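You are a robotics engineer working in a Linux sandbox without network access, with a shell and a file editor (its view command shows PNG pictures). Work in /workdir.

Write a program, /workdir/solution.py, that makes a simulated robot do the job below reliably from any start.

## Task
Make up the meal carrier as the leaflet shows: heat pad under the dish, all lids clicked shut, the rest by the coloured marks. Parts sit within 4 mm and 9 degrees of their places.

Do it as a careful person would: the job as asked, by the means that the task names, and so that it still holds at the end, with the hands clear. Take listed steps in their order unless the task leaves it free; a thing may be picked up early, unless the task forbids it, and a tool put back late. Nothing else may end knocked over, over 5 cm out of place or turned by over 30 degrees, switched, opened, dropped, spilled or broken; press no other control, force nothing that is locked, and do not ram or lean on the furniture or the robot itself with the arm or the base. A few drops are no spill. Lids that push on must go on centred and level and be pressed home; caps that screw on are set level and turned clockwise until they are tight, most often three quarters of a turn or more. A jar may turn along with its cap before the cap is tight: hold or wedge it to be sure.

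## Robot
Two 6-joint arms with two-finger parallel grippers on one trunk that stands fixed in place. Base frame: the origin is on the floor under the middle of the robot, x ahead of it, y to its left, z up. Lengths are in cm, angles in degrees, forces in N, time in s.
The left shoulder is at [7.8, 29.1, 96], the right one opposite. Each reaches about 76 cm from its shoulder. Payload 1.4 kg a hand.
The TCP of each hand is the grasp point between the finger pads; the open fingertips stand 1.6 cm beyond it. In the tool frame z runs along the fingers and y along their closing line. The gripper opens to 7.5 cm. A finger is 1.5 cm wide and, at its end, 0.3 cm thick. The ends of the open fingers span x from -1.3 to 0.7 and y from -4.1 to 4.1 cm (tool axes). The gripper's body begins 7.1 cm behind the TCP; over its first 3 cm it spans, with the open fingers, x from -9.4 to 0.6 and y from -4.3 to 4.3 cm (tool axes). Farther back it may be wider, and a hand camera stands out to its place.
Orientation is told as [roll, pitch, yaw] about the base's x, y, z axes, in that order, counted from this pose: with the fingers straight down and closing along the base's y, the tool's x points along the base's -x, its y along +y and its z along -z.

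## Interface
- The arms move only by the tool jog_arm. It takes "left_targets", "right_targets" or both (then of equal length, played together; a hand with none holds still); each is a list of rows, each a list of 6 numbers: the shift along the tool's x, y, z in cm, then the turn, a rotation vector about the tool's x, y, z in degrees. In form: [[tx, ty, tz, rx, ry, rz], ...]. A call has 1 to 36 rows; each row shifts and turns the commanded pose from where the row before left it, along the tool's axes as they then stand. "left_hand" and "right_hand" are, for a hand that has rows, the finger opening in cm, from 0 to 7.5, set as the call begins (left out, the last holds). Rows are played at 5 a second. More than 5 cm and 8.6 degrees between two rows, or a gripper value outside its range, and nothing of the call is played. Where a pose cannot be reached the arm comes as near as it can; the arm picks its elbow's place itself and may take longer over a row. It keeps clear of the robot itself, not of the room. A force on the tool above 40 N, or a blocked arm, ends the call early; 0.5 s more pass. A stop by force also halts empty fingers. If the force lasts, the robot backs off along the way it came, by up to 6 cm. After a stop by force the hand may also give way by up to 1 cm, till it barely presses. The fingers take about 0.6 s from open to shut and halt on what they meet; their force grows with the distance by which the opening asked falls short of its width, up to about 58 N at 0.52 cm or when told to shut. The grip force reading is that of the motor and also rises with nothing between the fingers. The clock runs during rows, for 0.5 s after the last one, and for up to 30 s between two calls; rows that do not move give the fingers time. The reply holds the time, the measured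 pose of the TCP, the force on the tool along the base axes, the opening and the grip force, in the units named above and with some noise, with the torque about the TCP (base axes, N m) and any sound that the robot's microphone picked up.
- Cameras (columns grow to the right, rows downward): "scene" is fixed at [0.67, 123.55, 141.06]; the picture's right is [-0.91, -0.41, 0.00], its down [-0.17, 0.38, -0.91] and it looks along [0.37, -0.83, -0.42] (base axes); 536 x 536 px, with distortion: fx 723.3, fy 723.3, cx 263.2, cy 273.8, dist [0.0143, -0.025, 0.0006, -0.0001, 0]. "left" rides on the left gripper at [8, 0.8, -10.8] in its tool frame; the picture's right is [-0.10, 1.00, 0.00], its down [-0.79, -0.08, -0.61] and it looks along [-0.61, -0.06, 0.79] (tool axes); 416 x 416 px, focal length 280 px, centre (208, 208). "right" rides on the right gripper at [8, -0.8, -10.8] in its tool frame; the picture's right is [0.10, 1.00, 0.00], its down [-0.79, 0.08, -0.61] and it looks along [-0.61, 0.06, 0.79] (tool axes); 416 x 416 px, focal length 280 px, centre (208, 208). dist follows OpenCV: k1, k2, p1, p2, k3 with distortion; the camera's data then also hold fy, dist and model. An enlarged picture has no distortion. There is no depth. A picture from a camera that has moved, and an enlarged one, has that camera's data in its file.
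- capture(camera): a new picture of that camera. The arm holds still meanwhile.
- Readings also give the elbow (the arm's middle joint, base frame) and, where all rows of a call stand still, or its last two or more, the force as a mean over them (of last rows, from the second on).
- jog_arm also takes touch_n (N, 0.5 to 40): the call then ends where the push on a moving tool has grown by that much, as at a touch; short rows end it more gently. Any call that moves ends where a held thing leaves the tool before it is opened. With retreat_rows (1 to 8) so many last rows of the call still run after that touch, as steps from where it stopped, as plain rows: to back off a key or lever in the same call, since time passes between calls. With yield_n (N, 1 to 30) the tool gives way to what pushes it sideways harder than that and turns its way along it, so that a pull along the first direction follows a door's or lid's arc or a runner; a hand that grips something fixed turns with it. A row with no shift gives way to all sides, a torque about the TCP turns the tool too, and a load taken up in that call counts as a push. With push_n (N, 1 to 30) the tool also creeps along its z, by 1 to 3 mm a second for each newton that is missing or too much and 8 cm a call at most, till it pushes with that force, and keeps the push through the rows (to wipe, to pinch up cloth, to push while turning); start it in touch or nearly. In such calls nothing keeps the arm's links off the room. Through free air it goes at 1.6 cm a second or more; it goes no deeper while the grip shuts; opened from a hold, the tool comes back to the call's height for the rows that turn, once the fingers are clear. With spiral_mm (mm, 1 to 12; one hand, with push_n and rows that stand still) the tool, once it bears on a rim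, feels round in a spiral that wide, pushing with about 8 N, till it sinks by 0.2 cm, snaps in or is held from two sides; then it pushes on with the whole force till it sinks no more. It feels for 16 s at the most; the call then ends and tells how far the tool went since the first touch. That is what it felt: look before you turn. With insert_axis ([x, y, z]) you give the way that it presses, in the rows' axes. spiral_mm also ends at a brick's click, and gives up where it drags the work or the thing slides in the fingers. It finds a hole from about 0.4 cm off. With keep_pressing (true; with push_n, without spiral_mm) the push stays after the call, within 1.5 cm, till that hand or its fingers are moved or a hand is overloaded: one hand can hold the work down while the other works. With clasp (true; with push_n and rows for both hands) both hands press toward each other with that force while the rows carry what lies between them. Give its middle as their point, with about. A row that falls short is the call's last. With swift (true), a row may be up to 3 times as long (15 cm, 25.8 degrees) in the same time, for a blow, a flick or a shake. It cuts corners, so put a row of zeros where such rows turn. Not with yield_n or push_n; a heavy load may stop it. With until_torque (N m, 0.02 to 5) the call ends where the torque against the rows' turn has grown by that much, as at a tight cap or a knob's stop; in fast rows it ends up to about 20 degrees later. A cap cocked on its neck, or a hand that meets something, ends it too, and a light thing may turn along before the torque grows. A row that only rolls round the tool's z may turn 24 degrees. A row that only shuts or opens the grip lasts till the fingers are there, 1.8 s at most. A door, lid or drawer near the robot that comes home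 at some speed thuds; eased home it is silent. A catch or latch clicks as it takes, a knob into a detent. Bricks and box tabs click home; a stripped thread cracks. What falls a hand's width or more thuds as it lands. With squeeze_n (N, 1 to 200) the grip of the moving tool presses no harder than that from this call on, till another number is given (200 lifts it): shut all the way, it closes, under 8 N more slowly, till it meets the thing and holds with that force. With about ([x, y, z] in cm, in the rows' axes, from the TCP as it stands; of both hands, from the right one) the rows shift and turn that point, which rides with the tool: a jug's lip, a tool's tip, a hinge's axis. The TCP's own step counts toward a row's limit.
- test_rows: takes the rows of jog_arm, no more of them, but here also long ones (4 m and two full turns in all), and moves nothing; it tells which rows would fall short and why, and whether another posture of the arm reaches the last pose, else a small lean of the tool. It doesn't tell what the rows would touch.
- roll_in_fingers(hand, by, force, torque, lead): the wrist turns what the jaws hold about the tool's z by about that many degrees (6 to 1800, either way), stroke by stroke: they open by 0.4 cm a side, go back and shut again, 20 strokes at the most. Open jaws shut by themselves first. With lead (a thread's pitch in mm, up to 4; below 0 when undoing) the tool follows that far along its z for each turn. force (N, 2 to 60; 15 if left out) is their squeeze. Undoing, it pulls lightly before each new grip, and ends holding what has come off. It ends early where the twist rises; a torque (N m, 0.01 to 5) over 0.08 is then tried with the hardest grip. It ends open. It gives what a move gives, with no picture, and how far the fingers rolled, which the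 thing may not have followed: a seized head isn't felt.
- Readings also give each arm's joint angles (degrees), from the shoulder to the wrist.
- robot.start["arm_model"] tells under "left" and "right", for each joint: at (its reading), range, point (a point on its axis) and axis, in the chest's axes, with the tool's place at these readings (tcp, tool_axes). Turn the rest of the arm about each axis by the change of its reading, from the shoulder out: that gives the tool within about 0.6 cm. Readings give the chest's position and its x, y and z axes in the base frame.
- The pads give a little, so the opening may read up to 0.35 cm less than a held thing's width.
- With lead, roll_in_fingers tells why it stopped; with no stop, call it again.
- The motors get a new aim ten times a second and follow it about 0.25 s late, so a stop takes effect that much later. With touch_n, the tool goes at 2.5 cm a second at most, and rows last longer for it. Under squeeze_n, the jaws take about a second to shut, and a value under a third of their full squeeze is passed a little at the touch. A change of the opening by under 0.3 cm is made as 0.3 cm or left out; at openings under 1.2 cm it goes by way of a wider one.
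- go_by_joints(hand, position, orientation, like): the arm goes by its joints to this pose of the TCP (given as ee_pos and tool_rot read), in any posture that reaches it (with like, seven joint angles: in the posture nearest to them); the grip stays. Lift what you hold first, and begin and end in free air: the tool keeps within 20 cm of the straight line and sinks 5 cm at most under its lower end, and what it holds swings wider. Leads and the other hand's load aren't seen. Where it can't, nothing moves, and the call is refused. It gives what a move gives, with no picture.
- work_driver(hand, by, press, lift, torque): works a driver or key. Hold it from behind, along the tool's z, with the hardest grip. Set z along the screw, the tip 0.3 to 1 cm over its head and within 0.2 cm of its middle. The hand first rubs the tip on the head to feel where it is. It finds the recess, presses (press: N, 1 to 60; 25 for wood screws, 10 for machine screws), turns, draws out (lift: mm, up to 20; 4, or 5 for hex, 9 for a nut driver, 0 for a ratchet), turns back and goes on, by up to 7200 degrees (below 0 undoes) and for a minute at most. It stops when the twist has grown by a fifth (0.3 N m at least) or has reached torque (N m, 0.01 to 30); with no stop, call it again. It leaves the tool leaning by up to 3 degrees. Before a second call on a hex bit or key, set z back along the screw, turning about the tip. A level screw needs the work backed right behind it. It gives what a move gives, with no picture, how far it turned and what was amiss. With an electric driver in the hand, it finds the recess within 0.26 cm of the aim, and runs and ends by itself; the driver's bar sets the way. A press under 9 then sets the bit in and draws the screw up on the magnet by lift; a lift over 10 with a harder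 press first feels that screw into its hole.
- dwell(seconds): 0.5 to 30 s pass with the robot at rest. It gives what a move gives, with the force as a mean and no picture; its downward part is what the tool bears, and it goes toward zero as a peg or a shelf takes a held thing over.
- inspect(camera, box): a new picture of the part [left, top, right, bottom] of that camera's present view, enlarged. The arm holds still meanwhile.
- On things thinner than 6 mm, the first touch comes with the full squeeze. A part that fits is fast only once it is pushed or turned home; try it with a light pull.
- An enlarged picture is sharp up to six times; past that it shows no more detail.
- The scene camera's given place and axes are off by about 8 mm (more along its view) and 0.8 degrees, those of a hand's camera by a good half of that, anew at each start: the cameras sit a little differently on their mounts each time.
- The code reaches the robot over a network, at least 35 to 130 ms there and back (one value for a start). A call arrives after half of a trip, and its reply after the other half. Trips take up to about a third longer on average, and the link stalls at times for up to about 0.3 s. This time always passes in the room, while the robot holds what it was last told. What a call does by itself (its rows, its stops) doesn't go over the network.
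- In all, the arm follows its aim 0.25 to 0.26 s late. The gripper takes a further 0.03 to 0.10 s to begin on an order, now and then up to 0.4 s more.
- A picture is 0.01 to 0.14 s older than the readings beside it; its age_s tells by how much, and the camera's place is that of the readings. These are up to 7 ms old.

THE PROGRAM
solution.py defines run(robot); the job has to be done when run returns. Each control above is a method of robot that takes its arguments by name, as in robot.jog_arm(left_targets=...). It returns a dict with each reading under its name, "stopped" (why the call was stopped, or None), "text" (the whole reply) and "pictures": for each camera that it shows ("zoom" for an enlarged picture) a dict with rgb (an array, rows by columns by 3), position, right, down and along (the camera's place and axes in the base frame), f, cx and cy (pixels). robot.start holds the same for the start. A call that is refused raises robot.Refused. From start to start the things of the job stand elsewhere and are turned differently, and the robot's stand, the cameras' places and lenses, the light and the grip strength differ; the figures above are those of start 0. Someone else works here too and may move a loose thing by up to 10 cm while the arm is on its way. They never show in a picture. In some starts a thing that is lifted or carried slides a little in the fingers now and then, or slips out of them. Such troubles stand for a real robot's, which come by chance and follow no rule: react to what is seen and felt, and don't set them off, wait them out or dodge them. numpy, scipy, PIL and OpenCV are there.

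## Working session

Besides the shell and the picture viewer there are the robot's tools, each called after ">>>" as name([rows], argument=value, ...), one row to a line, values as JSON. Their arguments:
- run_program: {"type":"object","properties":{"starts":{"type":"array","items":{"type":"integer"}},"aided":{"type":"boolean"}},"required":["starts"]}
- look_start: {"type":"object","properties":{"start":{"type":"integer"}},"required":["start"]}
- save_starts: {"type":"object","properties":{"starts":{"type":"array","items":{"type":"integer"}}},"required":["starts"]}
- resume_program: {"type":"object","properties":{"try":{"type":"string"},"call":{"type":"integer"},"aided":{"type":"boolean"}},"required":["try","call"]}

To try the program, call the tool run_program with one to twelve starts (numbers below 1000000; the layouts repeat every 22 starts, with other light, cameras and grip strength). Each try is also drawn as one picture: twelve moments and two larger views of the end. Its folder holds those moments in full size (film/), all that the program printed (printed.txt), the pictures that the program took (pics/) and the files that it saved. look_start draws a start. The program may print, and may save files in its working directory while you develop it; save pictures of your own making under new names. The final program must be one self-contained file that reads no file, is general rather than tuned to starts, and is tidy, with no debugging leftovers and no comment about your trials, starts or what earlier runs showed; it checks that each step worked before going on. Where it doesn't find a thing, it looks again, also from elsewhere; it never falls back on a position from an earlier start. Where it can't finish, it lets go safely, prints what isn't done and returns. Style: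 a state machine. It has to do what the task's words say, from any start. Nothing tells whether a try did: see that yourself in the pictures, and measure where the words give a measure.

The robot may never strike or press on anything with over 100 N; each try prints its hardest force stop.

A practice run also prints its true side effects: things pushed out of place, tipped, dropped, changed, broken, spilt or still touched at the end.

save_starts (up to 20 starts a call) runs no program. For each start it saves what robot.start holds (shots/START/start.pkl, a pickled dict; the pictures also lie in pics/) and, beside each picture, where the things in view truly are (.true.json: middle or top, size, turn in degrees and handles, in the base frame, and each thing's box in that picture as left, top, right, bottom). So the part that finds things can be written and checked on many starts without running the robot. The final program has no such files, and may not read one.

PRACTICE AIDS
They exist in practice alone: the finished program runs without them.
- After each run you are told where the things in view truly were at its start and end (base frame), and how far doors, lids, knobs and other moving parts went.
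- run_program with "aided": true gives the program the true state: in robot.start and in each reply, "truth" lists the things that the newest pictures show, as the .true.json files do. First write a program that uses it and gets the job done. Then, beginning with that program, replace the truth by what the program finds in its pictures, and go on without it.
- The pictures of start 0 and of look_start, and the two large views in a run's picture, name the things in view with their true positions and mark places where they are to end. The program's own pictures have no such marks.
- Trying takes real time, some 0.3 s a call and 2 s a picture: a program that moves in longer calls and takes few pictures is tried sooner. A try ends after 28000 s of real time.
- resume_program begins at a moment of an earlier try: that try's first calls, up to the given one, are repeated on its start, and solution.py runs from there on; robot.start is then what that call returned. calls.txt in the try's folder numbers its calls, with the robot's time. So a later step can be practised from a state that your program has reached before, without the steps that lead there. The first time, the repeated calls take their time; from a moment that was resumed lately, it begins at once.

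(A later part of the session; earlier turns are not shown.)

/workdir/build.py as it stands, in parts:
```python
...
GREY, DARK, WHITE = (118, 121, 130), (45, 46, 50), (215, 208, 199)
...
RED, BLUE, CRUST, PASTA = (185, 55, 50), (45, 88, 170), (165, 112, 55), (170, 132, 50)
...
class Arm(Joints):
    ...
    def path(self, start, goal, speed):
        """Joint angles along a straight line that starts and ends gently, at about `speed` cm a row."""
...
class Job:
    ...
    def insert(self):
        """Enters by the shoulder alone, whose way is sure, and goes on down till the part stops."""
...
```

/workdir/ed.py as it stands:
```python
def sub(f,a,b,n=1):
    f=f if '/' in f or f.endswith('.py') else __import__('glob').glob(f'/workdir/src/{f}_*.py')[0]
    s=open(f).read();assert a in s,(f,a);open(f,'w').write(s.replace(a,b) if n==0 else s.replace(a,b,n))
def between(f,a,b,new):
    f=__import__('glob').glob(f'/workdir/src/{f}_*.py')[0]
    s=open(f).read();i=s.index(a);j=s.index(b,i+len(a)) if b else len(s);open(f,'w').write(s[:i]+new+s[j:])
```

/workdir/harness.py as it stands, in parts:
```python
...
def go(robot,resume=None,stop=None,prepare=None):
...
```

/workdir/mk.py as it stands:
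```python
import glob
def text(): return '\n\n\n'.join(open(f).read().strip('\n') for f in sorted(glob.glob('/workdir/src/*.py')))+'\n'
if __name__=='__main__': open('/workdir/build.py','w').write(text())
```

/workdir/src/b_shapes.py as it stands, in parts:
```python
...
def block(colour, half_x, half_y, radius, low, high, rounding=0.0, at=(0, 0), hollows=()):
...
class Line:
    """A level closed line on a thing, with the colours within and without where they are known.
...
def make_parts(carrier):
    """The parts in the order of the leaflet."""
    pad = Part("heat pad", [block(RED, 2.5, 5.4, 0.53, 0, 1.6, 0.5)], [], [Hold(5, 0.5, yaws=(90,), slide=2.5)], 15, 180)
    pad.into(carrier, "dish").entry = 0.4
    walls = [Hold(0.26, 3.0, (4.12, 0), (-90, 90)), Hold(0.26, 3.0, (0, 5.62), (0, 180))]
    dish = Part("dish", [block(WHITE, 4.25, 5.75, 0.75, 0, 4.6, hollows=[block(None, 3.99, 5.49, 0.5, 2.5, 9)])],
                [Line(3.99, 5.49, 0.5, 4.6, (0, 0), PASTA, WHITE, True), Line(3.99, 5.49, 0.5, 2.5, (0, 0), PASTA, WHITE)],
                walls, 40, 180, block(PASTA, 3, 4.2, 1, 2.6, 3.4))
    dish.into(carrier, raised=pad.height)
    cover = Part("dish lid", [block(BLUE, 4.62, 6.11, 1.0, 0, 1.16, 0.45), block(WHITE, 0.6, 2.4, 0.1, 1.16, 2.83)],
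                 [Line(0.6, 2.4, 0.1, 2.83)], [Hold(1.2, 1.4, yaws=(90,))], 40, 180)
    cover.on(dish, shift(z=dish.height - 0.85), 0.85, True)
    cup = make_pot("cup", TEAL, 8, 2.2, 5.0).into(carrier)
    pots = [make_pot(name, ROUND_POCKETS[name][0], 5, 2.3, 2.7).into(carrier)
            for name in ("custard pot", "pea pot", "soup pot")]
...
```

```bash
cd /workdir && cat src/f_arm.py src/g_plan.py
```

```text
class Arm(Joints):
    """An arm that knows where its hand truly is.

    A Kalman filter, fed by the carrier's edges in the hand camera's pictures, holds what
    the readings miss: offsets, gains and sag of the joints, the place of the arm's base
    in the world, that of the fingers on the wrist, and a rest that is valid near the last picture.
    """
    BASE, HAND, LOCAL, STRETCH = slice(15, 21), slice(21, 27), slice(27, 33), slice(33, 39)
    DOUBT = np.array([2.5] * 6 + [0.15] * 6 + [0.5] * 3 + [3, 3, 3, 0.1, 0.1, 5]
                     + [0.06, 0.06, 0.06, 0.4, 0.4, 0.4] + [0.07, 0.07, 0.07, 0.15, 0.15, 0.15] + [0.5] * 6)

    def __init__(self, robot, hand):
        super().__init__(robot, hand)
        self.given_mount = inverse(read_pose(robot.start, hand)) @ camera_pose(robot.start["pictures"][hand])
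        self.mount = self.given_mount
        self.side = 1 if hand == "left" else -1
        self.base = np.eye(4)
        self.errors = np.zeros(len(self.DOUBT))
        self.covariance = np.diag(self.DOUBT ** 2)
        self.seen_at = self.q
        self.balance = np.ones(3)

    def kept(self, q):
        return math.exp(-np.linalg.norm(q - self.seen_at) / 20)

    def tool_at(self, q, errors=None):
        """The true pose of the TCP in the world at these joint angles."""
        errors = self.errors if errors is None else errors
        upper, fore, hand = np.sin(np.radians(np.cumsum(q[1:4]) - [0, self.kin.straight, 0]))
        bent = q + errors[:6] + errors[6:12] * (q - [0, 45, 60, 55, 0, 0]) / 50
        bent[1:4] += errors[12:15] * [upper + fore - 1.7, fore - 1, hand - 0.35]
        bent[:3] += errors[self.STRETCH].reshape(3, 2) @ np.maximum([32, 22] - (q[2] - self.kin.straight) * np.ones(2), 0) / 10
        pose = nudged(np.eye(4), errors[self.BASE]) @ self.base @ self.kin.forward(bent)
        return nudged(pose, errors[self.LOCAL] * self.kept(q)) @ nudged(np.eye(4), errors[self.HAND])

    @property
    def tool(self):
        return self.tool_at(self.q)

    def solve(self, goal, rounds=4):
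        nominal = inverse(self.base) @ goal
        for _ in range(rounds):
            q = self.kin.backward(nominal)
            nominal = self.kin.forward(q) @ inverse(self.tool_at(q)) @ goal
        return self.kin.backward(nominal)

    def nearest(self, goal):
        """The joint angles for the goal, which is drawn toward the shoulder if it is too far."""
        inward = (self.base @ self.kin.shoulder)[:2, 3] - goal[:2, 3]
        for step in np.linspace(0, 0.4, 60):
            q = self.solve(shift(*(step * inward)) @ goal, 2)
            if q[2] - self.kin.straight > 9:
                break
        return np.clip(self.solve(shift(*(step * inward)) @ goal), self.kin.low + 3, self.kin.high - 3)

    def path(self, start, goal, speed):
        """Joint angles along a straight line that starts and ends gently, at about `speed` cm a row."""
        (first, from_yaw), (last, to_yaw) = (split_yaw(pose) for pose in (start, goal))
        step = difference(last, first)
        length = max(np.linalg.norm(step[:3]), np.linalg.norm(step[3:]) / 2, abs(to_yaw - from_yaw) / 2)
        shares = np.linspace(0, 1, int(1.2 * length / speed) + 3)[1:]
        path = []
        for share in shares - 0.08 * np.sin(2 * np.pi * shares):
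            pose = nudged(first, share * step)
            path.append(self.nearest(nudged(pose, [0, 0, 0, 0, 0, from_yaw + share * (to_yaw - from_yaw)])))
        return path

    def move(self, goal, speed=3.0, **options):
        return self.follow(self.path(self.tool, goal, speed), **options)

    def rise(self, height, **options):
        return self.move(shift(z=height) @ self.tool, 1.2, **options)

    def joint_step(self, carried, goal, joints, turning=0.0):
        """The step of the given joints that brings a carried frame to the goal; its lean matters least."""
        weight = np.array([1, 1, 1, 0.03, 0.03, 0.002 + 0.017 * turning])
        a = slopes(lambda q: self.tool_at(q) @ carried, self.q) * weight[:, None] * np.isin(range(6), joints)
        miss = difference(goal, self.tool @ carried) * weight
        return np.linalg.solve(a.T @ a + 1e-4 * np.eye(6), a.T @ miss)

    def slant(self, carried):
        """How a carried frame moves for each cm that the shoulder alone lowers it, and the shoulder's step for that."""
        motion = slopes(lambda q: self.tool_at(q) @ carried, self.q)[:3, SHOULDER]
        return motion / -motion[2], np.eye(6)[SHOULDER] / -motion[2]

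    def settle(self, carried, goal, tolerance, heights, turning=0.0):
        """Brings a carried frame to within `heights` above the goal, and to where the shoulder alone would take
        it to the goal. Its yaw is judged at the distance `turning`."""
        for _ in range(12):
            way, _ = self.slant(carried)
            height = (self.tool @ carried)[2, 3] - goal[2, 3]
            level = heights[0] <= height <= heights[1]
            target = shift(*(-way * (height if level else np.mean(heights)))) @ goal
            miss = difference(target, self.tool @ carried)
            off = max(math.hypot(*miss[:2]), abs(math.radians(miss[5])) * turning)
            if level and off < tolerance:
                break
            if math.hypot(*miss[:2]) > 0.7 or abs(miss[2]) > 0.7 or np.linalg.norm(miss[3:]) > 4:
                self.move(target @ inverse(carried), 1.0)
            elif level:
                step = self.joint_step(carried, target, WRIST + [SHOULDER], turning)
                self.tap(step * np.isin(range(6), WRIST))
            else:
                self.tap(self.joint_step(carried, target, WRIST + [SHOULDER], turning))

    def creep(self, carried, goal, turning=0.0):
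        """A short move of a carried frame without the first joint; says how far it went up."""
        start = (self.tool @ carried)[2, 3]
        count = int(abs(goal[2, 3] - start) / 0.5) + 3
        step = self.joint_step(carried, goal, WRIST + [SHOULDER, ELBOW], turning)
        self.follow(np.linspace(self.q, self.q + step, count)[1:], learn=False)
        went = (self.tool @ carried)[2, 3] - start
        if went / (goal[2, 3] - start) > 0.5:
            self.learn()
        return went

    def photograph(self):
        self.picture = self.robot.capture(camera=self.hand)["pictures"][self.hand]
        self.note(self.kin.backward(camera_pose(self.picture) @ inverse(self.given_mount)))
        kept = np.ones(len(self.errors))
        kept[self.LOCAL] = 0.9 * self.kept(self.q)
        self.errors *= kept
        self.covariance = self.covariance * np.outer(kept, kept) + np.diag((1 - kept ** 2) * self.DOUBT ** 2)
        self.seen_at = self.q
        return self.view(self.picture)

    def enlarge(self, points):
        """An enlarged view of the points, which the last picture has shown."""
        pixels = self.view(self.picture).project(points)
        size = len(self.picture["rgb"])
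        side = np.clip(np.ptp(pixels, axis=0).max() + 24, size / 4, size - 2)
        corner = np.clip((pixels.min(axis=0) + pixels.max(axis=0) - side) / 2, 0, size - side - 1)
        box = np.r_[corner.astype(int), corner.astype(int) + int(side)]
        picture = self.robot.inspect(camera=self.hand, box=box.tolist())["pictures"]["zoom"]
        return self.view(picture)

    def view(self, picture):
        frame = self.tool
        view = View(picture, frame @ self.mount @ inverse(camera_pose(self.picture)) @ camera_pose(picture), self.balance)
        for piece in finger_pieces(self.width):
            view.cover(apply(frame, piece), round(view.focal / 40))
        return view

    def register(self, view, carrier, others, reaches=(5, 3, 2, 2)):
        """Corrects the arm's model and the view's pose by the carrier's edges, if they fit."""
        frame = self.tool
        lever = -np.eye(6)
        lever[:3, 3:] = np.radians(np.cross(frame[:3, 3], np.eye(3)))
        effect = lever @ slopes(lambda errors: self.tool_at(self.q, errors), self.errors)
        expected = effect @ self.covariance @ effect.T
        fit = Fit(carrier, np.eye(4), expected, [view], others, reaches)
        if fit.hits >= 40 and fit.quality > 0.55:
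            gain = self.covariance @ effect.T @ np.linalg.inv(expected)
            start, goal = self.errors, inverse(fit.pose) @ frame
            for _ in range(3):
                miss = lever @ difference(goal, self.tool) + effect @ (self.errors - start)
                self.errors = start + gain @ miss
            self.covariance = self.covariance - gain @ (expected - fit.covariance) @ gain.T
            view.pose = self.tool @ self.mount
        return fit

    def find_fingers(self, pictures):
        """Measures where the camera sits on the hand; in the mean of the pictures only the fingers stay sharp."""
        mean = dict(pictures[0], rgb=np.mean([picture["rgb"] for picture in pictures], axis=0))
        view = View(mean, self.mount, np.ones(3))
        fit = Fit(make_fingers(), np.eye(4), spread(0.5, 0.5, 0.5, 0.4, 0.4, 0.4), [view],
                  reaches=(26, 18, 12, 8, 5, 3, 2, 2))
        if fit.quality > 0.6:
            self.mount = inverse(fit.pose) @ self.mount
        return fit.quality > 0.6


def hand_pose(position, yaw, tilt, lean=0.0):
    """With tilt the fingers point forward; lean turns their closing line out of the level."""
    return shift(*position) @ turn("z", yaw) @ turn("y", -tilt) @ turn("x", lean) @ FINGERS_DOWN


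def split_yaw(pose):
    """A hand's pose turned back to yaw zero, and its yaw."""
    yaw = math.degrees(math.atan2(-pose[0, 1], pose[1, 1]))
    return nudged(pose, [0, 0, 0, 0, 0, -yaw]), yaw


# ---------------------------------------------------------------- planning

@lru_cache(maxsize=None)
def hand_cloud(opening):
    """Balls (x, y, z, radius) that cover the hand, in the tool frame."""
    balls = []
    for z in np.r_[1.6:-2:-0.45, -2.5:-7:-0.8]:
        back, front, thick = (np.interp(-z, -FINGER_CUTS[:, 0], FINGER_CUTS[:, k]) for k in (1, 2, 3))
        for x in np.linspace(back, front, int((front - back) / 0.8) + 2):
            balls += [(x, side * (opening / 2 + y), z, 0.05 * max(-z, 0)) for side in (1, -1) for y in (0, thick)]
    rail = max(4.3, opening / 2 + 2.6)
    for x in np.linspace(-9.9, 0.9, 9):
        balls += [(x, y, -6.8, 0.6) for y in np.linspace(-rail, rail, 9)] + [(x, y, -9, 0.6) for y in (-rail, rail)]
    balls += [(-4.4, 0, z, 4.2) for z in range(-12, -24, -3)]
    balls += [(x, 0, -12.9, 2.2) for x in (1, 3, 5, 7)] + [(9.2, y, -12.4, 2.1) for y in (-0.9, 0.9)]
    return np.array(balls)


def thing_cloud(thing, pose):
    """Balls that cover a thing which has the given pose."""
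    rims = [np.linspace(solid.corners[:52:3], solid.corners[-52::3], int(solid.high - solid.low) + 2)
            for solid in thing.solids if not isinstance(solid, Loaf)] or [thing.solids[0].corners[::5]]
    points = apply(pose, np.vstack([rim.reshape(-1, 3) for rim in rims]))
    return np.c_[points, np.zeros(len(points))]


def gaps(balls, pose, things):
    """How far the balls, carried by the pose, are from the table and from each solid near them."""
    points, radii = apply(pose, balls[:, :3]), balls[:, 3]
    result = [np.min(points[:, 2] - radii) - TABLE]
    for thing in things:
        near = np.linalg.norm(points - thing.pose[:3, 3], axis=1) - radii < thing.bound + 2
        if near.any():
            local = apply(inverse(thing.pose), points[near])
            result += [np.min(solid.distance(local) - radii[near]) for solid in thing.solids]
    return np.array(result)


def route(arm, goal, things, load=None):
    """The lowest clear way of the hand and its load to the goal: up, across and down."""
    start, balls = arm.tool, hand_cloud(round(arm.width + 0.4, 1))
    balls = balls if load is None else np.vstack([balls, load])
    for level in np.arange(min(start[2, 3], goal[2, 3]), 24, 1.5):
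        first, last = (shift(z=max(level - pose[2, 3], 0)) @ pose for pose in (start, goal))
        across = arm.path(first, last, 3.0)
        probes = [arm.nearest(first)] + [q for a, b in zip([arm.nearest(first)] + across, across) for q in ((a + b) / 2, b)]
        if all(gaps(balls, arm.tool_at(q), things).min() > 1.3 for q in probes):
            break
    up = arm.path(start, first, 2.0) if first[2, 3] > start[2, 3] + 0.1 else []
    down = arm.path(last, goal, 2.0) if last[2, 3] > goal[2, 3] + 0.1 else []
    return up + across + down


TIP = shift(0.3, 0, 1.6)


class Grip:
    """The TCP's pose on a part, with the cost of its oddities."""

    def __init__(self, hold, yaw, tilt, twist=0, slide=0):
        self.hold, self.twist = hold, twist
        height = hold.height + 0.36 * abs(math.sin(math.radians(tilt)))
        place = apply(turn("z", yaw), (slide, 0, height)) + (*hold.at, 0)
        self.pose = hand_pose(place, yaw - twist, tilt) @ inverse(TIP)
        self.settled = hand_pose(place, yaw, tilt) @ inverse(TIP)
        self.opening = min(hold.width / math.cos(math.radians(twist)) + 0.04 * abs(twist) + 1.7, OPEN - 0.1)
        self.cost = ((tilt - 20) / 45) ** 2 + abs(twist) / 12 + abs(slide) / 8


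def grips(part):
    for hold in part.holds:
        for yaw in hold.yaws or (0,):
            for tilt in range(0, 46, 5):
                yield Grip(hold, yaw, tilt)
                if hold.slide and tilt >= 30:
                    yield from (Grip(hold, yaw, tilt, twist, hold.slide) for twist in range(-25, 26, 5))


def turns(part):
    """The turns after which the part looks the same."""
    return [turn("z", yaw) for yaw in range(0, 360, part.period or 10)]


def pose_cost(arm, tool, opening, things, rise):
    """How awkward a pose of the hand is: near the end of its reach, twisted, or close to things."""
    q = arm.solve(tool, 1)
    margin = min(arm.kin.margin(q), arm.kin.margin(arm.solve(shift(z=rise) @ tool, 1)))
    if margin < 2:
        return math.inf
    crowding = np.exp(-np.maximum(gaps(hand_cloud(round(opening, 1)), tool, things), -2) / 0.3).sum()
    return 1.5 * math.exp(-margin / 7) + (q[4] / 60) ** 2 + (q[5] / 200) ** 2 + 2 * crowding


def best_turn(arm, part, pose, grip_pose, opening, things, rise):
    """Of the part's like poses, the one that suits the hand best, with its cost."""
    things = [thing for thing in things if np.linalg.norm(thing.pose[:2, 3] - pose[:2, 3]) < thing.bound + 22]
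    outward = pose[:2, 3] - (arm.base @ arm.kin.shoulder)[:2, 3]
    options = [(math.inf, pose)]
    for like in turns(part):
        tool = pose @ like @ grip_pose
        if (tool[1, 1] * outward[0] - tool[0, 1] * outward[1]) / np.linalg.norm(outward) > -0.5:
            options.append((pose_cost(arm, tool, opening, things, rise), pose @ like))
    return min(options, key=lambda option: option[0])


class Transfer:
    """The best way for one arm to take a part from one pose to another."""

    def __init__(self, arm, part, source, target, things, depth):
        self.arm, self.target, self.cost = arm, target, math.inf
        self.depth, self.entry = depth, min(depth, part.entry)
        standing = copy.copy(part)
        standing.pose = source
        for grip in grips(part):
            take, _ = best_turn(arm, part, source, grip.pose, grip.opening, things + [standing], 5)
            if grip.cost + take < self.cost:
                put, _ = best_turn(arm, part, target, grip.settled, grip.hold.width + 0.8, things, depth + 2)
                if grip.cost + take + put < self.cost:
                    self.cost, self.grip = grip.cost + take + put, grip
```

```bash
cd /workdir && cat src/h_world.py src/i_job.py; cat pm.py dev.py
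```

```text
# ---------------------------------------------------------------- what is where

class Unfinished(Exception):
    """The job can't go on."""


SPARE_SPOTS = [shift(*ROUND_POCKETS[name][1]) for name in ("jam", "butter")]
LEVEL = spread(0.6, 0.6, 0.05, 0.2, 0.2, 8)


def grid(x, y, half_x, half_y, step=0.3):
    return np.mgrid[x - half_x:x + half_x:step, y - half_y:y + half_y:step, 0:1].reshape(3, -1).T


class World:
    """The arms, the things on the table, and the looking that keeps their poses up to date."""

    def __init__(self, robot):
        self.arms = [Arm(robot, "left"), Arm(robot, "right")]
        self.carrier = make_carrier()
        self.parts = make_parts(self.carrier)
        self.trays = [make_tray(), make_tray()]
        self.leaflet = make_leaflet()

    def things(self, *but):
        stands = [part.stand for part in self.parts if part.stand]
        return [thing for thing in [self.carrier, self.leaflet] + self.trays + stands + self.parts
                if thing.pose is not None and thing not in but]

    def find_carrier(self, arm, view):
        """Sets the arm's place in the world from a view of the whole carrier; says whether there was one."""
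        chest = apply(arm.base, arm.kin.shoulder[:3, 3])
        guess = search_carrier(view, chest[2] - np.arange(6, 27, 2))
        fit = Fit(self.carrier, guess, spread(2, 2, 2, 4, 4, 4), [view], reaches=(12, 9, 6, 4, 3, 2))
        if fit.hits < 250 or fit.quality < 0.6:
            return False
        arm.base = inverse(upright(fit.pose, fit.pose[2, 3])) @ arm.base
        return arm.register(arm.view(arm.picture), self.carrier, [], (16, 12, 9, 6, 4, 3, 2, 2)).quality > 0.6

    def calibrate(self, arm):
        """Measures the camera's mount, the arm's place and errors, and the camera's colour cast."""
        side = arm.side
        pictures = [arm.robot.start["pictures"][arm.hand]]
        for y, yaw, tilt in ((28, 0, 10), (12, -20, 15), (0, -30, 15), (-10, -35, 15), (20, -10, 25), (5, -20, 5)):
            arm.move(hand_pose((35, side * y, 100), side * yaw, tilt))
            arm.photograph()
            pictures.append(arm.picture)
            if len(pictures) > 2 and arm.find_fingers(pictures) and self.find_carrier(arm, arm.view(arm.picture)):
                break
        else:
            raise Unfinished("the carrier was not found")
        top = grid(0, 0, 12, 17, 1)
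        top = top[self.carrier.distance(top - (0, 0, 0.7)) < -0.69]
        greys = []
        for x, y, z, yaw, tilt, lean in ((-4, 10, 13, -15, 15, 0), (3, 6, 11, -25, 32, 0), (-3, -4, 11, -35, 20, 8),
                                         (-7, 5, 11, -80, 8, 0), (-2, 12, 13, -65, 22, -8), (-6, 2, 13, 10, 10, 0)):
            arm.move(hand_pose((x, side * y, z), side * yaw, tilt, side * lean))
            view = arm.photograph()
            if arm.register(view, self.carrier, [], (14, 9, 6, 4, 3, 2, 2, 2)).quality > 0.55:
                pixels = view.project(top)
                greys.append(look_up(view.rgb, pixels)[look_up(view.free, pixels) > 0.9])
        for bend in (27, 19, 11):
            poses = [hand_pose((x, side * 20, 10), side * -65, 25) for x in np.arange(-10, 16, 0.2)]
            arm.move(min(poses, key=lambda pose: abs(arm.solve(pose, 1)[ELBOW] - arm.kin.straight - bend)))
            arm.register(arm.photograph(), self.carrier, [], (16, 12, 9, 6, 4, 3, 2, 2))
        if len(greys) < 3:
            raise Unfinished("the %s arm could not be calibrated" % arm.hand)
        arm.balance = np.array(GREY) / np.median(np.vstack(greys), axis=0)

    def look(self, arm, reaches=(8, 6, 4, 3, 2, 2)):
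        view = arm.photograph()
        view.fit = arm.register(view, self.carrier, self.things(), reaches)
        return view

    def survey_views(self, arm):
        views = []
        for x, y, z, yaw, tilt in ((-10, 30, 16, 0, 3), (0, 29, 15, 10, 20), (3, 38, 15, 0, 22), (-3, 36, 15, -45, 15)):
            arm.move(hand_pose((x, arm.side * y, z), arm.side * yaw, tilt))
            views.append(self.look(arm))
        return views

    def park(self, arm):
        arm.follow(route(arm, hand_pose((-16, arm.side * 42, 19), 0, 10), self.things()))

    def on_floor(self, places):
        """The places, each at the height of what a thing would stand on there."""
        places = np.c_[places[:, :2], np.full(len(places), TABLE)]
        for floor, height in [(tray, TRAY_FLOOR) for tray in self.trays] + [(self.carrier, 0)]:
            if floor.pose is not None:
                local, body = np.abs(apply(inverse(floor.pose), places)), floor.solids[0]
                places[(local[:, 0] < body.half_x) & (local[:, 1] < body.half_y), 2] = height
        return places

    def is_free(self, thing, pose):
        """Whether no known part is in the way of the thing at this pose."""
        balls = thing_cloud(thing, pose)
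        balls = np.vstack([balls, (balls + balls.mean(axis=0)) / 2])
        others = self.things(self.carrier, self.leaflet, thing, *self.trays)
        return all(other.distance(balls[:, :3]).min() > -0.35 for other in others)

    def claim(self, thing, views, places):
        """The pose at which the views show the thing best, with its merit; that is 0 where they don't show it."""
        others, claims, tried = self.things(), [(0, None)], []
        found = search(thing, views, places, others)
        for score, guess in found:
            if score < found[0][0] / 2 or len(tried) == 4:
                break
            if any(np.linalg.norm(guess[:3, 3] - place) < 1.5 for place in tried) or not self.is_free(thing, guess):
                continue
            tried.append(guess[:3, 3])
            corners = apply(guess, thing.solids[0].corners)
            showing = [view for view in views if look_up(view.free, view.project(corners)).mean() > 0.15]
            pose = Fit(thing, guess, LEVEL, showing, others, (5, 3, 3)).pose
            fits = [Fit(thing, pose, spread(0.2, 0.2, 0.1, 0.3, 0.3, 2), [view], others, (4, 2)) for view in showing]
            quality = sum(fit.hits for fit in fits) / max(sum(fit.count for fit in fits), 40)
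            if quality > 0.55 and score * quality > 0.04:
                claims.append((score * quality, pose))
        return max(claims, key=lambda claim: claim[0])

    def claim_part(self, part, sightings):
        """A part's best claim; it stands in its holder as long as that has not been found elsewhere."""
        thing, foot = part, 0
        if part.stand and part.stand.pose is None:
            thing = Thing(part.name, part.solids + part.stand.solids, part.lines + part.stand.lines, tint=part.tint)
            foot = part.stand.solids[0].low
        return max((self.claim(thing, views, places - (0, 0, foot)) for views, places in sightings), key=lambda claim: claim[0])

    def recognise(self, sightings):
        """Finds the parts that have no pose, the surest first. A sighting is some views and the places they show."""
        while True:
            claims = {part: self.claim_part(part, sightings) for part in self.parts if part.pose is None}
            if not any(merit for merit, _ in claims.values()):
                return
            for part, (merit, pose) in sorted(claims.items(), key=lambda item: -item[1][0]):
                if merit and self.is_free(part, pose):
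                    part.pose = pose
                    if part.stand and part.stand.pose is None:
                        part.stand.pose = pose.copy()

    def survey(self, arm, views):
        """Finds the tray on the arm's side, and gives the sighting of it."""
        tray = self.trays[self.arms.index(arm)]
        tray.pose = None
        tray.pose = self.claim(tray, views, grid(0, arm.side * 34, 7, 6, 0.4) + (0, 0, TABLE))[1]
        return views, self.on_floor(grid(0, arm.side * 35, 17, 16))

    def plan(self, part):
        """The next move for a part: into its seat, or to a spare spot from which it can be put there."""
        things, seat = self.things(part), part.host.pose @ part.seat

        def best(source, target, depth):
            return min((Transfer(arm, part, source, target, things, depth) for arm in self.arms), key=lambda way: way.cost)

        transfer = best(part.pose, seat, part.depth)
        spots = [spot for spot in SPARE_SPOTS if self.is_free(part, spot)]
        if transfer.cost > 3.5 and spots and not part.period and not part.stand:
            first = best(part.pose, spots[0], 0)
            if first.cost + best(spots[0], seat, part.depth).cost + 0.5 < transfer.cost:
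                return first
        if transfer.cost == math.inf:
            raise Unfinished("the %s is out of reach" % part.name)
        return transfer

# ---------------------------------------------------------------- the job

FINGERTIP = shift(0.6, 0, 1.6)


def loose_about(pose, pivot, *deviations):
    """The covariance of a pose that may shift along the pivot's axes and turn about them."""
    lever = np.kron(np.eye(2), pivot[:3, :3])
    lever[:3, 3:] = np.radians(np.cross(pivot[:3, :3].T, pose[:3, 3] - pivot[:3, 3])).T
    return lever @ spread(*deviations) @ lever.T


class Job:
    """The state machine. Each state is a method that returns the next one."""

    def __init__(self, robot):
        self.world = World(robot)
        self.arm = self.part = self.transfer = self.held = self.goal = None
        self.misses = 0

    def survey(self):
        world, sightings = self.world, []
        for arm in world.arms:
            world.calibrate(arm)
            sightings.append(world.survey(arm, world.survey_views(arm)))
            world.park(arm)
        world.recognise(sightings)
        lids = [part for part in world.parts if part.name == "snap lid" and part.pose is not None]
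        for lid, pose in zip(lids, sorted((lid.pose for lid in lids), key=lambda pose: pose[1, 3])):
            lid.pose = pose
        return self.choose

    def choose(self):
        part = self.part = next((part for part in self.world.parts if not part.done), None)
        if part is None:
            return self.review
        part.tries += 1
        if part.tries > 8:
            raise Unfinished("the %s could not be put in" % part.name)
        if part.pose is None:
            return self.find
        self.transfer = self.world.plan(part)
        self.use(self.transfer.arm)
        return self.approach

    def use(self, arm):
        if self.arm not in (None, arm):
            self.world.park(self.arm)
        self.arm = arm

    def find(self):
        raise Unfinished("the %s was not found" % self.part.name)

    def grasp_pose(self):
        grip = self.transfer.grip
        return best_turn(self.arm, self.part, self.part.pose, grip.pose, grip.opening, self.world.things(), 5)[1] @ grip.pose

    def approach(self):
        """Looks at the part from just above it."""
        arm, part, grip = self.arm, self.part, self.transfer.grip
        above = shift(z=part.height - grip.hold.height + 1.6) @ self.grasp_pose()
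        arm.follow(route(arm, above, self.world.things()), grip=grip.opening)
        fit = Fit(part, part.pose, LEVEL, [self.world.look(arm)], self.world.things(), (10, 7, 5, 3, 2, 2))
        if fit.quality < 0.5:
            part.pose = None
            return self.find
        moved = np.linalg.norm(fit.pose[:3, 3] - part.pose[:3, 3])
        part.pose = fit.pose
        return self.approach if moved > 0.8 else self.grasp

    def grasp(self):
        arm, part, grip = self.arm, self.part, self.transfer.grip
        goal = self.grasp_pose()
        over = shift(z=part.height - grip.hold.height + 0.8) @ goal
        arm.follow(arm.path(arm.tool, over, 1.0) + arm.path(over, shift(z=0.1) @ goal, 1.0))
        arm.settle(TIP, goal @ TIP, 0.15, (-0.12, 0.22))
        arm.shut(part.squeeze)
        self.held = inverse(arm.tool) @ goal @ inverse(grip.settled)
        self.held[1, 3] = inverse(grip.settled)[1, 3]
        if not -0.7 < arm.width - grip.hold.width < 0.5:
            return self.let_go
        return self.lift

    def see_held(self, view, doubt=1.0, reaches=(12, 8, 5, 3, 2, 2)):
        """Measures how the part sits in the fingers; says whether it is there."""
        frame = self.arm.tool
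        loose = loose_about(frame @ self.held, frame @ TIP, *doubt * np.array([0.4, 0.1, 0.4, 2, 5, 3]))
        fit = Fit(self.part, frame @ self.held, loose, [view], self.world.things(), reaches)
        if fit.quality > 0.45:
            self.held, self.part.pose = inverse(frame) @ fit.pose, fit.pose
        return fit.quality > 0.45

    def lift(self):
        arm, part = self.arm, self.part
        start = arm.tool @ self.held
        for height in np.arange(0.8, part.stand.height + 0.5, 0.8) if part.stand else ():
            arm.creep(self.held, shift(z=height) @ start)
        arm.move(shift(z=2 + (part.stand.height if part.stand else 0)) @ start @ inverse(self.held), 1.2)
        part.pose = arm.tool @ self.held
        return self.carry if self.see_held(self.world.look(arm)) else self.let_go

    def let_go(self):
        self.arm.release(self.transfer.grip.opening)
        self.arm.rise(self.part.height + 1)
        self.part.pose = None
        return self.find

    def carry(self):
        arm, part, transfer = self.arm, self.part, self.transfer
        things = self.world.things(part)
        self.goal = best_turn(arm, part, transfer.target, inverse(self.held), arm.width + 0.8, things, transfer.depth + 2)[1]
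        hover = shift(z=transfer.depth + 1.4) @ self.goal @ inverse(self.held)
        reply = arm.follow(route(arm, hover, things, thing_cloud(part, self.held)))
        self.misses = 0
        return self.let_go if reply["stopped"] else self.aim

    def aim(self):
        """Measures the part against its seat, and brings it just above that."""
        arm, part, transfer, world = self.arm, self.part, self.transfer, self.world
        part.pose = arm.tool @ self.held
        view = world.look(arm)
        if not self.see_held(view):
            return self.let_go
        if transfer.depth and part.host is not world.carrier:
            host = Fit(part.host, part.host.pose, spread(0.2, 0.2, 0.03, 0.2, 0.2, 1.5), [view], world.things())
            if host.quality > 0.5:
                self.goal = host.pose @ inverse(part.host.pose) @ self.goal
                part.host.pose = host.pose
        for rim in sorted({transfer.depth, transfer.entry}, reverse=True):
            tolerance = 0.06 if rim == transfer.entry > 0 else 0.25
            arm.settle(self.held, shift(z=rim) @ self.goal, tolerance, (0.2, 0.65), self.turning())
        return self.insert

    def turning(self):
        return self.part.bound if self.part.period else 0

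    def height(self):
        return (self.arm.tool @ self.held)[2, 3] - self.goal[2, 3]

    def insert(self):
        """Enters by the shoulder alone, whose way is sure, and goes on down till the part stops."""
        arm, entry = self.arm, self.transfer.entry
        for _ in range(3):
            if self.height() > entry - 0.12:
                arm.follow(arm.q + np.outer((0.5, 1), arm.slant(self.held)[1]) * (self.height() - entry + 0.35), False)
        while 0.08 < self.height() < entry + 0.1:
            step = min(0.8 if self.height() > entry - 1 else 1.6, self.height() + 0.3)
            if arm.creep(self.held, shift(z=self.height() - step) @ self.goal, self.turning()) > -0.15:
                break
        if self.height() < (0.65 if self.part.snaps else 0.3):
            return self.release
        self.misses += 1
        if self.misses > 4:
            raise Unfinished("the %s does not go in" % self.part.name)
        arm.rise(self.transfer.depth + 1.2 - self.height())
        return self.aim

    def release(self):
        arm, part = self.arm, self.part
        part.pose = arm.tool @ self.held
        arm.release(self.transfer.grip.hold.width + 0.9)
        arm.rise(part.height - self.transfer.grip.hold.height + 1.6)
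        self.held = None
        return self.check

    def check(self):
        """Looks whether the part has come to rest where it should."""
        part = self.part
        view, things = self.world.look(self.arm), self.world.things()
        seated = Fit(part, self.goal, spread(0.2, 0.2, 0.3 if part.snaps else 0.04, 0.3, 0.3, 2), [view], things,
                     (6, 4, 3, 2, 2, 2), upright(part.pose, self.goal[2, 3]))
        free = Fit(part, part.pose, spread(0.3, 0.3, 0.3, 4, 4, 4), [view], things, (8, 5, 3, 2, 2, 2))
        if max(seated.quality, free.quality) < 0.45:
            part.pose = None
            return self.find
        miss = difference(seated.pose, self.goal)
        if seated.quality < 0.8 * free.quality or math.hypot(*miss[:2]) > 0.35 or lean_of(seated.pose) > 4:
            part.pose = free.pose
        elif not self.transfer.depth:
            part.pose = seated.pose
        elif part.snaps:
            part.pose = seated.pose
            return self.press
        else:
            part.pose, part.done = upright(seated.pose, self.goal[2, 3]), miss[2] < 0.25
        return self.choose

    def press(self):
        """Presses a lid home with both fingertips, to either side of its middle."""
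        arm, part = self.arm, self.part
        goal = arm.tool @ FINGERTIP
        goal[:3, 3] = apply(part.pose, (0, 0, part.solids[0].high))
        arm.stay(1, grip=3.0)
        arm.settle(FINGERTIP, goal, 0.12, (0.1, 0.6))
        arm.heard = ""
        arm.stay(25, push_n=25, insert_axis=(-arm.tool[2, :3]).tolist())
        arm.back_off(1.5)
        arm.rise(1.5)
        fit = Fit(part, part.pose, spread(0.2, 0.2, 0.3, 2, 2, 2), [self.world.look(arm)], self.world.things())
        part.pose = upright(fit.pose, fit.pose[2, 3])
        part.done = True
        return self.choose

    def review(self):
        self.use(None)


def run(robot):
    job = Job(robot)
    state = job.survey
    while state:
        state = state()
from dev import *
def load(run):
    run=glob.glob(f'/workdir/runs/{run}*')[0];F,L=pickle.load(open(run+'/log.pkl','rb'));return run,F,L
def things():
    C=make_carrier();T={p.name:p for p in make_parts(C)};T['carrier']=C;T['tray']=make_tray();T['leaflet']=make_leaflet();T['holder']=T['peg'].stand;return T
def view(run,f):
    p=pickle.load(open(f"{run}/v{f['call']}.pkl",'rb'));p['rgb']=cv2.imdecode(p['rgb'],1);v=View(p,f['view'],f['balance'])
    v.free=np.unpackbits(f['free'])[:v.free.size].reshape(v.free.shape).astype(np.float32);return v
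def others(f,T):
    o=[]
    for n,p in f['others']: t=copy.copy(T[n]);t.pose=p;o.append(t)
    return o
if __name__=='__main__':
    T=things();ims=[];lab=[];size=int(os.environ.get('S',500))
    for a in sys.argv[1:]:
        if '_' in a: run,F,L=load(a);continue
        c,_,n=a.partition(':');fs=[f for f in F if f['call']==int(c)]
        if n:
            f=[f for f in fs if f['name'].startswith(n)][-1];ims.append(overlay(view(run,f),[(T[f['name']],f['pose'])],4,others(f,T),size))
        else:
            v=view(run,fs[-1]);last={f['name']:f for f in fs}
            ims.append(cv2.resize(overlay(v,[(T[n],np.eye(4) if n=='carrier' else f['pose']) for n,f in last.items()],2,[o for o in others(fs[-1],T) if o.name not in last]),(size,size),interpolation=cv2.INTER_AREA))
        lab.append(a)
    sheet(ims,int(os.environ.get('C',3)),labels=lab)
import sys,pickle,time,json,glob,os
sys.path.insert(0,'/workdir')
from build import *
import build
np.set_printoptions(precision=2,suppress=True,linewidth=200)
_s=open('/workdir/dv.py').read();exec(_s[_s.index('def loadpic'):])
```

```bash
cd /workdir && python3 - <<'E'
from ed import *
sub('b',"hollows=[block(None, 3.99, 5.49, 0.5, 2.6, 9)]","hollows=[block(None, 3.99, 5.49, 0.5, 2.5, 9)]")
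sub('b',"Line(3.99, 5.49, 0.5, 2.6, (0, 0), PASTA, WHITE)]","Line(3.99, 5.49, 0.5, 2.5, (0, 0), PASTA, WHITE)]")
E
python3 mk.py
cat > solution.py <<'E'
import sys;sys.path.insert(0,'/workdir')
import harness
def run(robot): harness.go(robot)
E
cp solution.py stub.py; sed -n '/def loadpic/,$p' dv.py; ls runs
```

```text
def loadpic(f):
    d=json.load(open(f.replace('.png','.json')));d['rgb']=cv2.imread(f)[:,:,::-1].copy();return d
def campose(p):
    C=np.eye(4);u,_,v=np.linalg.svd(np.c_[p['right'],p['down'],p['along']]);C[:3,:3]=u@v;C[:3,3]=p['position'];return C
def overlay(view,items,s=2,others=(),crop=None,reach=2):
    im=cv2.resize((view.rgb*(.75+.25*view.free[...,None])).clip(0,255).astype(np.uint8),None,fx=s,fy=s,interpolation=cv2.INTER_CUBIC);A=[]
    for th,pose in items:
        e=Edges(th,pose,view,[o for o in others if o is not th])
        if not len(e.points): continue
        px,n=e.pixels(pose,view);d,ok=e.measure(pose,view,reach);A.append(px)
        for p,nn,dd,o in zip(px,n,d,ok):
            cv2.circle(im,tuple((((p+.5)*s-.5)*16).round().astype(int).tolist()),16 if s<4 else 22,(0,255,0) if o and abs(dd)<.8 else (255,255,0) if o else (255,0,0),-1,cv2.LINE_AA,4)
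    if crop and A:
        A=np.vstack(A);c=(A.min(0)+A.max(0))/2*s;h=max(np.ptp(A,axis=0).max()*s*.65,20)
        im=cv2.resize(cv2.getRectSubPix(im,(int(2*h),int(2*h)),tuple(map(float,c))),(crop,crop),interpolation=cv2.INTER_AREA)
    elif crop: im=cv2.resize(im,(crop,crop))
    return im
def sheet(ims,cols,f='/workdir/pics/m.png',labels=None):
    h=max(i.shape[0] for i in ims);w=max(i.shape[1] for i in ims);W=np.zeros((h*-(-len(ims)//cols),w*cols,3),np.uint8)
    for k,i in enumerate(ims):
        W[k//cols*h:k//cols*h+i.shape[0],k%cols*w:k%cols*w+i.shape[1]]=i
        if labels: cv2.putText(W,str(labels[k]),(k%cols*w+3,k//cols*h+13),0,.45,(255,255,0),1,cv2.LINE_AA)
    cv2.imwrite(f,W[:,:,::-1])
002_start0
003_start0
004_start3
005_start6
007_start3
008_start3
009_start4
010_start4
011_start2
012_start0
012_start1
012_start10
012_start13
012_start5
012_start8
013_start1
013_start3
014_start1
015_start1
015_start3
015_start5
```

>>> run_program(starts=[1,2,3,0])

```text
start 1: the program ran to its end; ended at 116 s after 64 calls; force stops 0; side effects: none; picture: runs/016_start1/film.png
truly, at the start (base frame, cm): meal carrier middle [48.2, 16.0, 77.8], turned -91.0 degrees; heat pad middle [60.3, 43.7, 77.2], turned -91.0 degrees; dinner dish middle [39.6, 44.1, 78.7], turned -91.0 degrees; finger roll middle [58.7, 56.1, 78.4], turned -91.0 degrees; easy grip fork middle [43.3, 58.8, 77.4], turned -1.0 degrees; easy grip spoon middle [43.2, 53.6, 77.4], turned -1.0 degrees; soup pot middle [45.4, -17.0, 78.9], turned -91.0 degrees; pea pot middle [45.3, -25.3, 78.9], turned -91.0 degrees; custard pot middle [45.5, -8.7, 78.9], turned -91.0 degrees; feeding cup middle [53.6, -25.4, 80.4], turned -91.0 degrees; drinking straw middle [61.0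, -26.2, 83.1], turned -91.0 degrees; butter portion middle [53.0, -8.1, 77.3], turned -91.0 degrees; jam portion middle [59.8, -8.2, 77.3], turned -91.0 degrees; little salt pot middle [56.9, -12.3, 78.6], turned -91.0 degrees; little pepper pot middle [61.0, -15.4, 78.6], turned -91.0 degrees; diet peg middle [61.1, -20.7, 78.3], turned -91.0 degrees
truly, at the end (base frame, cm): meal carrier middle [48.2, 16.0, 77.8], turned -91.0 degrees; heat pad middle [60.3, 43.7, 77.2], turned -91.0 degrees; dinner dish middle [39.6, 44.1, 78.7], turned -91.0 degrees; finger roll middle [58.7, 56.1, 78.4], turned -91.0 degrees; easy grip fork middle [43.3, 58.8, 77.4], turned -1.0 degrees; easy grip spoon middle [43.2, 53.6, 77.4], turned -1.0 degrees; soup pot middle [45.4, -17.0, 78.9], turned -91.0 degrees; pea pot middle [45.3, -25.3, 78.9], turned -91.0 degrees; custard pot middle [45.5, -8.7, 78.9], turned -91.0 degrees; feeding cup middle [53.6, -25.4, 80.4], turned -91.0 degrees; drinking straw middle [61.0, -26.2, 83.1], turned -91.0 degrees; butter portion middle [53.0, -8.1, 77.3], turned -91.0 degrees; little salt pot middle [56.9, -12.3, 78.6], turned -91.0 degrees; little pepper pot middle [61.0, -15.4, 78.6], turned -91.0 degrees; diet peg middle [61.1, -20.7, 78.3], turned -91.0 degrees; dish lid middle [50.9, 44.0, 77.8], turned -91.0 degrees
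END 64 115.8 108 tries 00000000000000000000 not done 20 ['IndexError: index 0 is out of bounds for axis 0 with size 0']

start 2: the program ran to its end; ended at 113 s after 62 calls; force stops 0; side effects: none; picture: runs/016_start2/film.png
truly, at the start (base frame, cm): meal carrier middle [48.2, 8.9, 77.8], turned -91.0 degrees; heat pad middle [60.3, 36.6, 77.2], turned -91.0 degrees; dinner dish middle [39.6, 37.1, 78.7], turned -91.0 degrees; finger roll middle [58.7, 49.0, 78.4], turned -91.0 degrees; easy grip fork middle [43.2, 51.7, 77.4], turned -1.0 degrees; easy grip spoon middle [43.2, 46.5, 77.4], turned -1.0 degrees; soup pot middle [45.4, -24.1, 78.9], turned -91.0 degrees; pea pot middle [45.3, -32.4, 78.9], turned -91.0 degrees; custard pot middle [45.5, -15.8, 78.9], turned -91.0 degrees; feeding cup middle [53.6, -32.5, 80.4], turned -91.0 degrees; drinking straw middle [61.0, -33.2, 83.1], turned -91.0 degrees; butter portion middle [53.0, -15.2, 77.3], turned -91.0 degrees; jam portion middle [59.8, -15.2, 77.3], turned -91.0 degrees; little salt pot middle [56.9, -19.4, 78.6], turned -91.0 degrees; little pepper pot middle [61.0, -22.4, 78.6], turned -91.0 degrees; diet peg middle [61.1, -27.7, 78.3], turned -91.0 degrees
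truly, at the end (base frame, cm): meal carrier middle [48.2, 8.9, 77.8], turned -91.0 degrees; heat pad middle [60.3, 36.6, 77.2], turned -91.0 degrees; dinner dish middle [39.6, 37.1, 78.7], turned -91.0 degrees; finger roll middle [58.7, 49.0, 78.4], turned -91.0 degrees; easy grip fork middle [43.2, 51.7, 77.4], turned -1.0 degrees; easy grip spoon middle [43.2, 46.5, 77.4], turned -1.0 degrees; soup pot middle [45.4, -24.1, 78.9], turned -91.0 degrees; pea pot middle [45.3, -32.4, 78.9], turned -91.0 degrees; custard pot middle [45.5, -15.8, 78.9], turned -91.0 degrees; feeding cup middle [53.6, -32.5, 80.4], turned -91.0 degrees; drinking straw middle [61.0, -33.2, 83.1], turned -91.0 degrees; butter portion middle [53.0, -15.2, 77.3], turned -91.0 degrees; jam portion middle [59.8, -15.2, 77.3], turned -91.0 degrees; little salt pot middle [56.9, -19.4, 78.6], turned -91.0 degrees; little pepper pot middle [61.0, -22.4, 78.6], turned -91.0 degrees; diet peg middle [61.1, -27.7, 78.3], turned -91.0 degrees
END 62 112.7 107 tries 00000000000000000000 not done 20 ['IndexError: index 0 is out of bounds for axis 0 with size 0']

start 3: the program ran to its end; ended at 111 s after 62 calls; force stops 0; side effects: none; picture: runs/016_start3/film.png
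truly, at the start (base frame, cm): meal carrier middle [51.8, 5.4, 77.8], turned -91.0 degrees; heat pad middle [63.8, 33.1, 77.2], turned -91.0 degrees; dinner dish middle [43.1, 33.5, 78.7], turned -91.0 degrees; finger roll middle [62.3, 45.5, 78.4], turned -91.0 degrees; easy grip fork middle [46.8, 48.2, 77.4], turned -1.0 degrees; easy grip spoon middle [46.7, 43.0, 77.4], turned -1.0 degrees; soup pot middle [48.9, -27.6, 78.9], turned -91.0 degrees; pea pot middle [48.8, -35.9, 78.9], turned -91.0 degrees; custard pot middle [49.0, -19.3, 78.9], turned -91.0 degrees; feeding cup middle [57.1, -36.0, 80.4], turned -91.0 degrees; drinking straw middle [64.5, -36.8, 83.1], turned -91.0 degrees; butter portion middle [56.5, -18.7, 77.3], turned -91.0 degrees; jam portion middle [63.3, -18.8, 77.3], turned -91.0 degrees; little salt pot middle [60.4, -23.0, 78.6], turned -91.0 degrees; little pepper pot middle [64.6, -26.0, 78.6], turned -91.0 degrees; diet peg middle [64.6, -31.3, 78.3], turned -91.0 degrees
truly, at the end (base frame, cm): meal carrier middle [51.8, 5.4, 77.8], turned -91.0 degrees; heat pad middle [63.8, 33.1, 77.2], turned -91.0 degrees; dinner dish middle [43.1, 33.5, 78.7], turned -91.0 degrees; finger roll middle [62.3, 45.5, 78.4], turned -91.0 degrees; easy grip fork middle [46.8, 48.2, 77.4], turned -1.0 degrees; easy grip spoon middle [46.7, 43.0, 77.4], turned -1.0 degrees; soup pot middle [48.9, -27.6, 78.9], turned -91.0 degrees; pea pot middle [48.8, -35.9, 78.9], turned -91.0 degrees; custard pot middle [49.0, -19.3, 78.9], turned -91.0 degrees; feeding cup middle [57.1, -36.0, 80.4], turned -91.0 degrees; drinking straw middle [64.5, -36.8, 83.1], turned -91.0 degrees; butter portion middle [56.5, -18.7, 77.3], turned -91.0 degrees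; jam portion middle [63.3, -18.8, 77.3], turned -91.0 degrees; little salt pot middle [60.4, -23.0, 78.6], turned -91.0 degrees; little pepper pot middle [64.6, -26.0, 78.6], turned -91.0 degrees; diet peg middle [64.6, -31.3, 78.3], turned -91.0 degrees
END 62 111.2 107 tries 00000000000000000000 not done 20 ['IndexError: index 0 is out of bounds for axis 0 with size 0']

start 0: the program ran to its end; ended at 108 s after 62 calls; force stops 0; side effects: none; picture: runs/016_start0/film.png
truly, at the start (base frame, cm): meal carrier middle [51.8, 5.4, 77.8], turned -91.0 degrees; heat pad middle [64.5, 34.6, 77.2], turned -88.0 degrees; dinner dish middle [43.8, 33.9, 78.7], turned -88.0 degrees; finger roll middle [62.3, 46.9, 78.4], turned -88.0 degrees; easy grip fork middle [46.7, 48.7, 77.4], turned 2.0 degrees; easy grip spoon middle [46.9, 43.5, 77.4], turned 2.0 degrees; soup pot middle [48.9, -27.6, 78.9], turned -91.0 degrees; pea pot middle [48.8, -35.9, 78.9], turned -91.0 degrees; custard pot middle [49.0, -19.3, 78.9], turned -91.0 degrees; feeding cup middle [57.1, -36.0, 80.4], turned -91.0 degrees; drinking straw middle [64.5, -36.8, 83.1], turned -91.0 degrees; butter portion middle [56.5, -18.7, 77.3], turned -91.0 degrees; jam portion middle [63.3, -18.8, 77.3], turned -91.0 degrees; little salt pot middle [60.4, -23.0, 78.6], turned -91.0 degrees; little pepper pot middle [64.6, -26.0, 78.6], turned -91.0 degrees; diet peg middle [64.6, -31.3, 78.3], turned -91.0 degrees
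truly, at the end (base frame, cm): meal carrier middle [51.8, 5.4, 77.8], turned -91.0 degrees; heat pad middle [64.5, 34.6, 77.2], turned -88.0 degrees; dinner dish middle [43.8, 33.9, 78.7], turned -88.0 degrees; finger roll middle [62.3, 46.9, 78.4], turned -88.0 degrees; easy grip fork middle [46.7, 48.7, 77.4], turned 2.0 degrees; easy grip spoon middle [46.9, 43.5, 77.4], turned 2.0 degrees; soup pot middle [48.9, -27.6, 78.9], turned -91.0 degrees; pea pot middle [48.8, -35.9, 78.9], turned -91.0 degrees; custard pot middle [49.0, -19.3, 78.9], turned -91.0 degrees; feeding cup middle [57.1, -36.0, 80.4], turned -91.0 degrees; drinking straw middle [64.5, -36.8, 83.1], turned -91.0 degrees; butter portion middle [56.5, -18.7, 77.3], turned -91.0 degrees; little salt pot middle [60.4, -23.0, 78.6], turned -91.0 degrees; little pepper pot middle [64.6, -26.0, 78.6], turned -91.0 degrees; diet peg middle [64.6, -31.3, 78.3], turned -91.0 degrees; dish lid middle [55.1, 34.3, 77.8], turned -88.0 degrees
END 62 108.2 106 tries 00000000000000000000 not done 20 ['IndexError: index 0 is out of bounds for axis 0 with size 0']
```

```bash
cd /workdir && tail -25 runs/016_start1/log.txt
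```

```text
    claims = {part: self.claim_part(part, sightings) for part in self.parts if part.pose is None}
                    ~~~~~~~~~~~~~~~^^^^^^^^^^^^^^^^^
  File "/workdir/build.py", line 1262, in claim_part
    return max((self.claim(thing, views, places - (0, 0, foot)) for views, places in sightings), key=lambda claim: claim[0])
  File "/workdir/build.py", line 1262, in <genexpr>
    return max((self.claim(thing, views, places - (0, 0, foot)) for views, places in sightings), key=lambda claim: claim[0])
                ~~~~~~~~~~^^^^^^^^^^^^^^^^^^^^^^^^^^^^^^^^^^^^^
  File "/workdir/harness.py", line 38, in g
    try: return f(*a,**k)
                ~^^^^^^^^
  File "/workdir/build.py", line 1240, in claim
    found = search(thing, views, places, others)
  File "/workdir/build.py", line 604, in search
    scores = colours[blocks == number] * edge_score(inside, shift(*inside.mean(axis=0)) @ turn("z", yaw))
                                         ~~~~~~~~~~^^^^^^^^^^^^^^^^^^^^^^^^^^^^^^^^^^^^^^^^^^^^^^^^^^^^^^
  File "/workdir/build.py", line 586, in edge_score
    edges = Edges(thing, pose, view)
  File "/workdir/build.py", line 442, in __init__
    add(line.points[facing], line.directions[facing], line.change, np.zeros(2), -1)
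    ~~~^^^^^^^^^^^^^^^^^^^^^^^^^^^^^^^^^^^^^^^^^^^^^^^^^^^^^^^^^^^^^^^^^^^^^^^^^^^^
  File "/workdir/build.py", line 430, in add
    column.append(np.broadcast_to(value, (len(where), len(np.atleast_2d(value)[0]))))
                                                          ~~~~~~~~~~~~~~~~~~~~^^^
IndexError: index 0 is out of bounds for axis 0 with size 0
END 64 115.8 108 tries 00000000000000000000 not done 20
```

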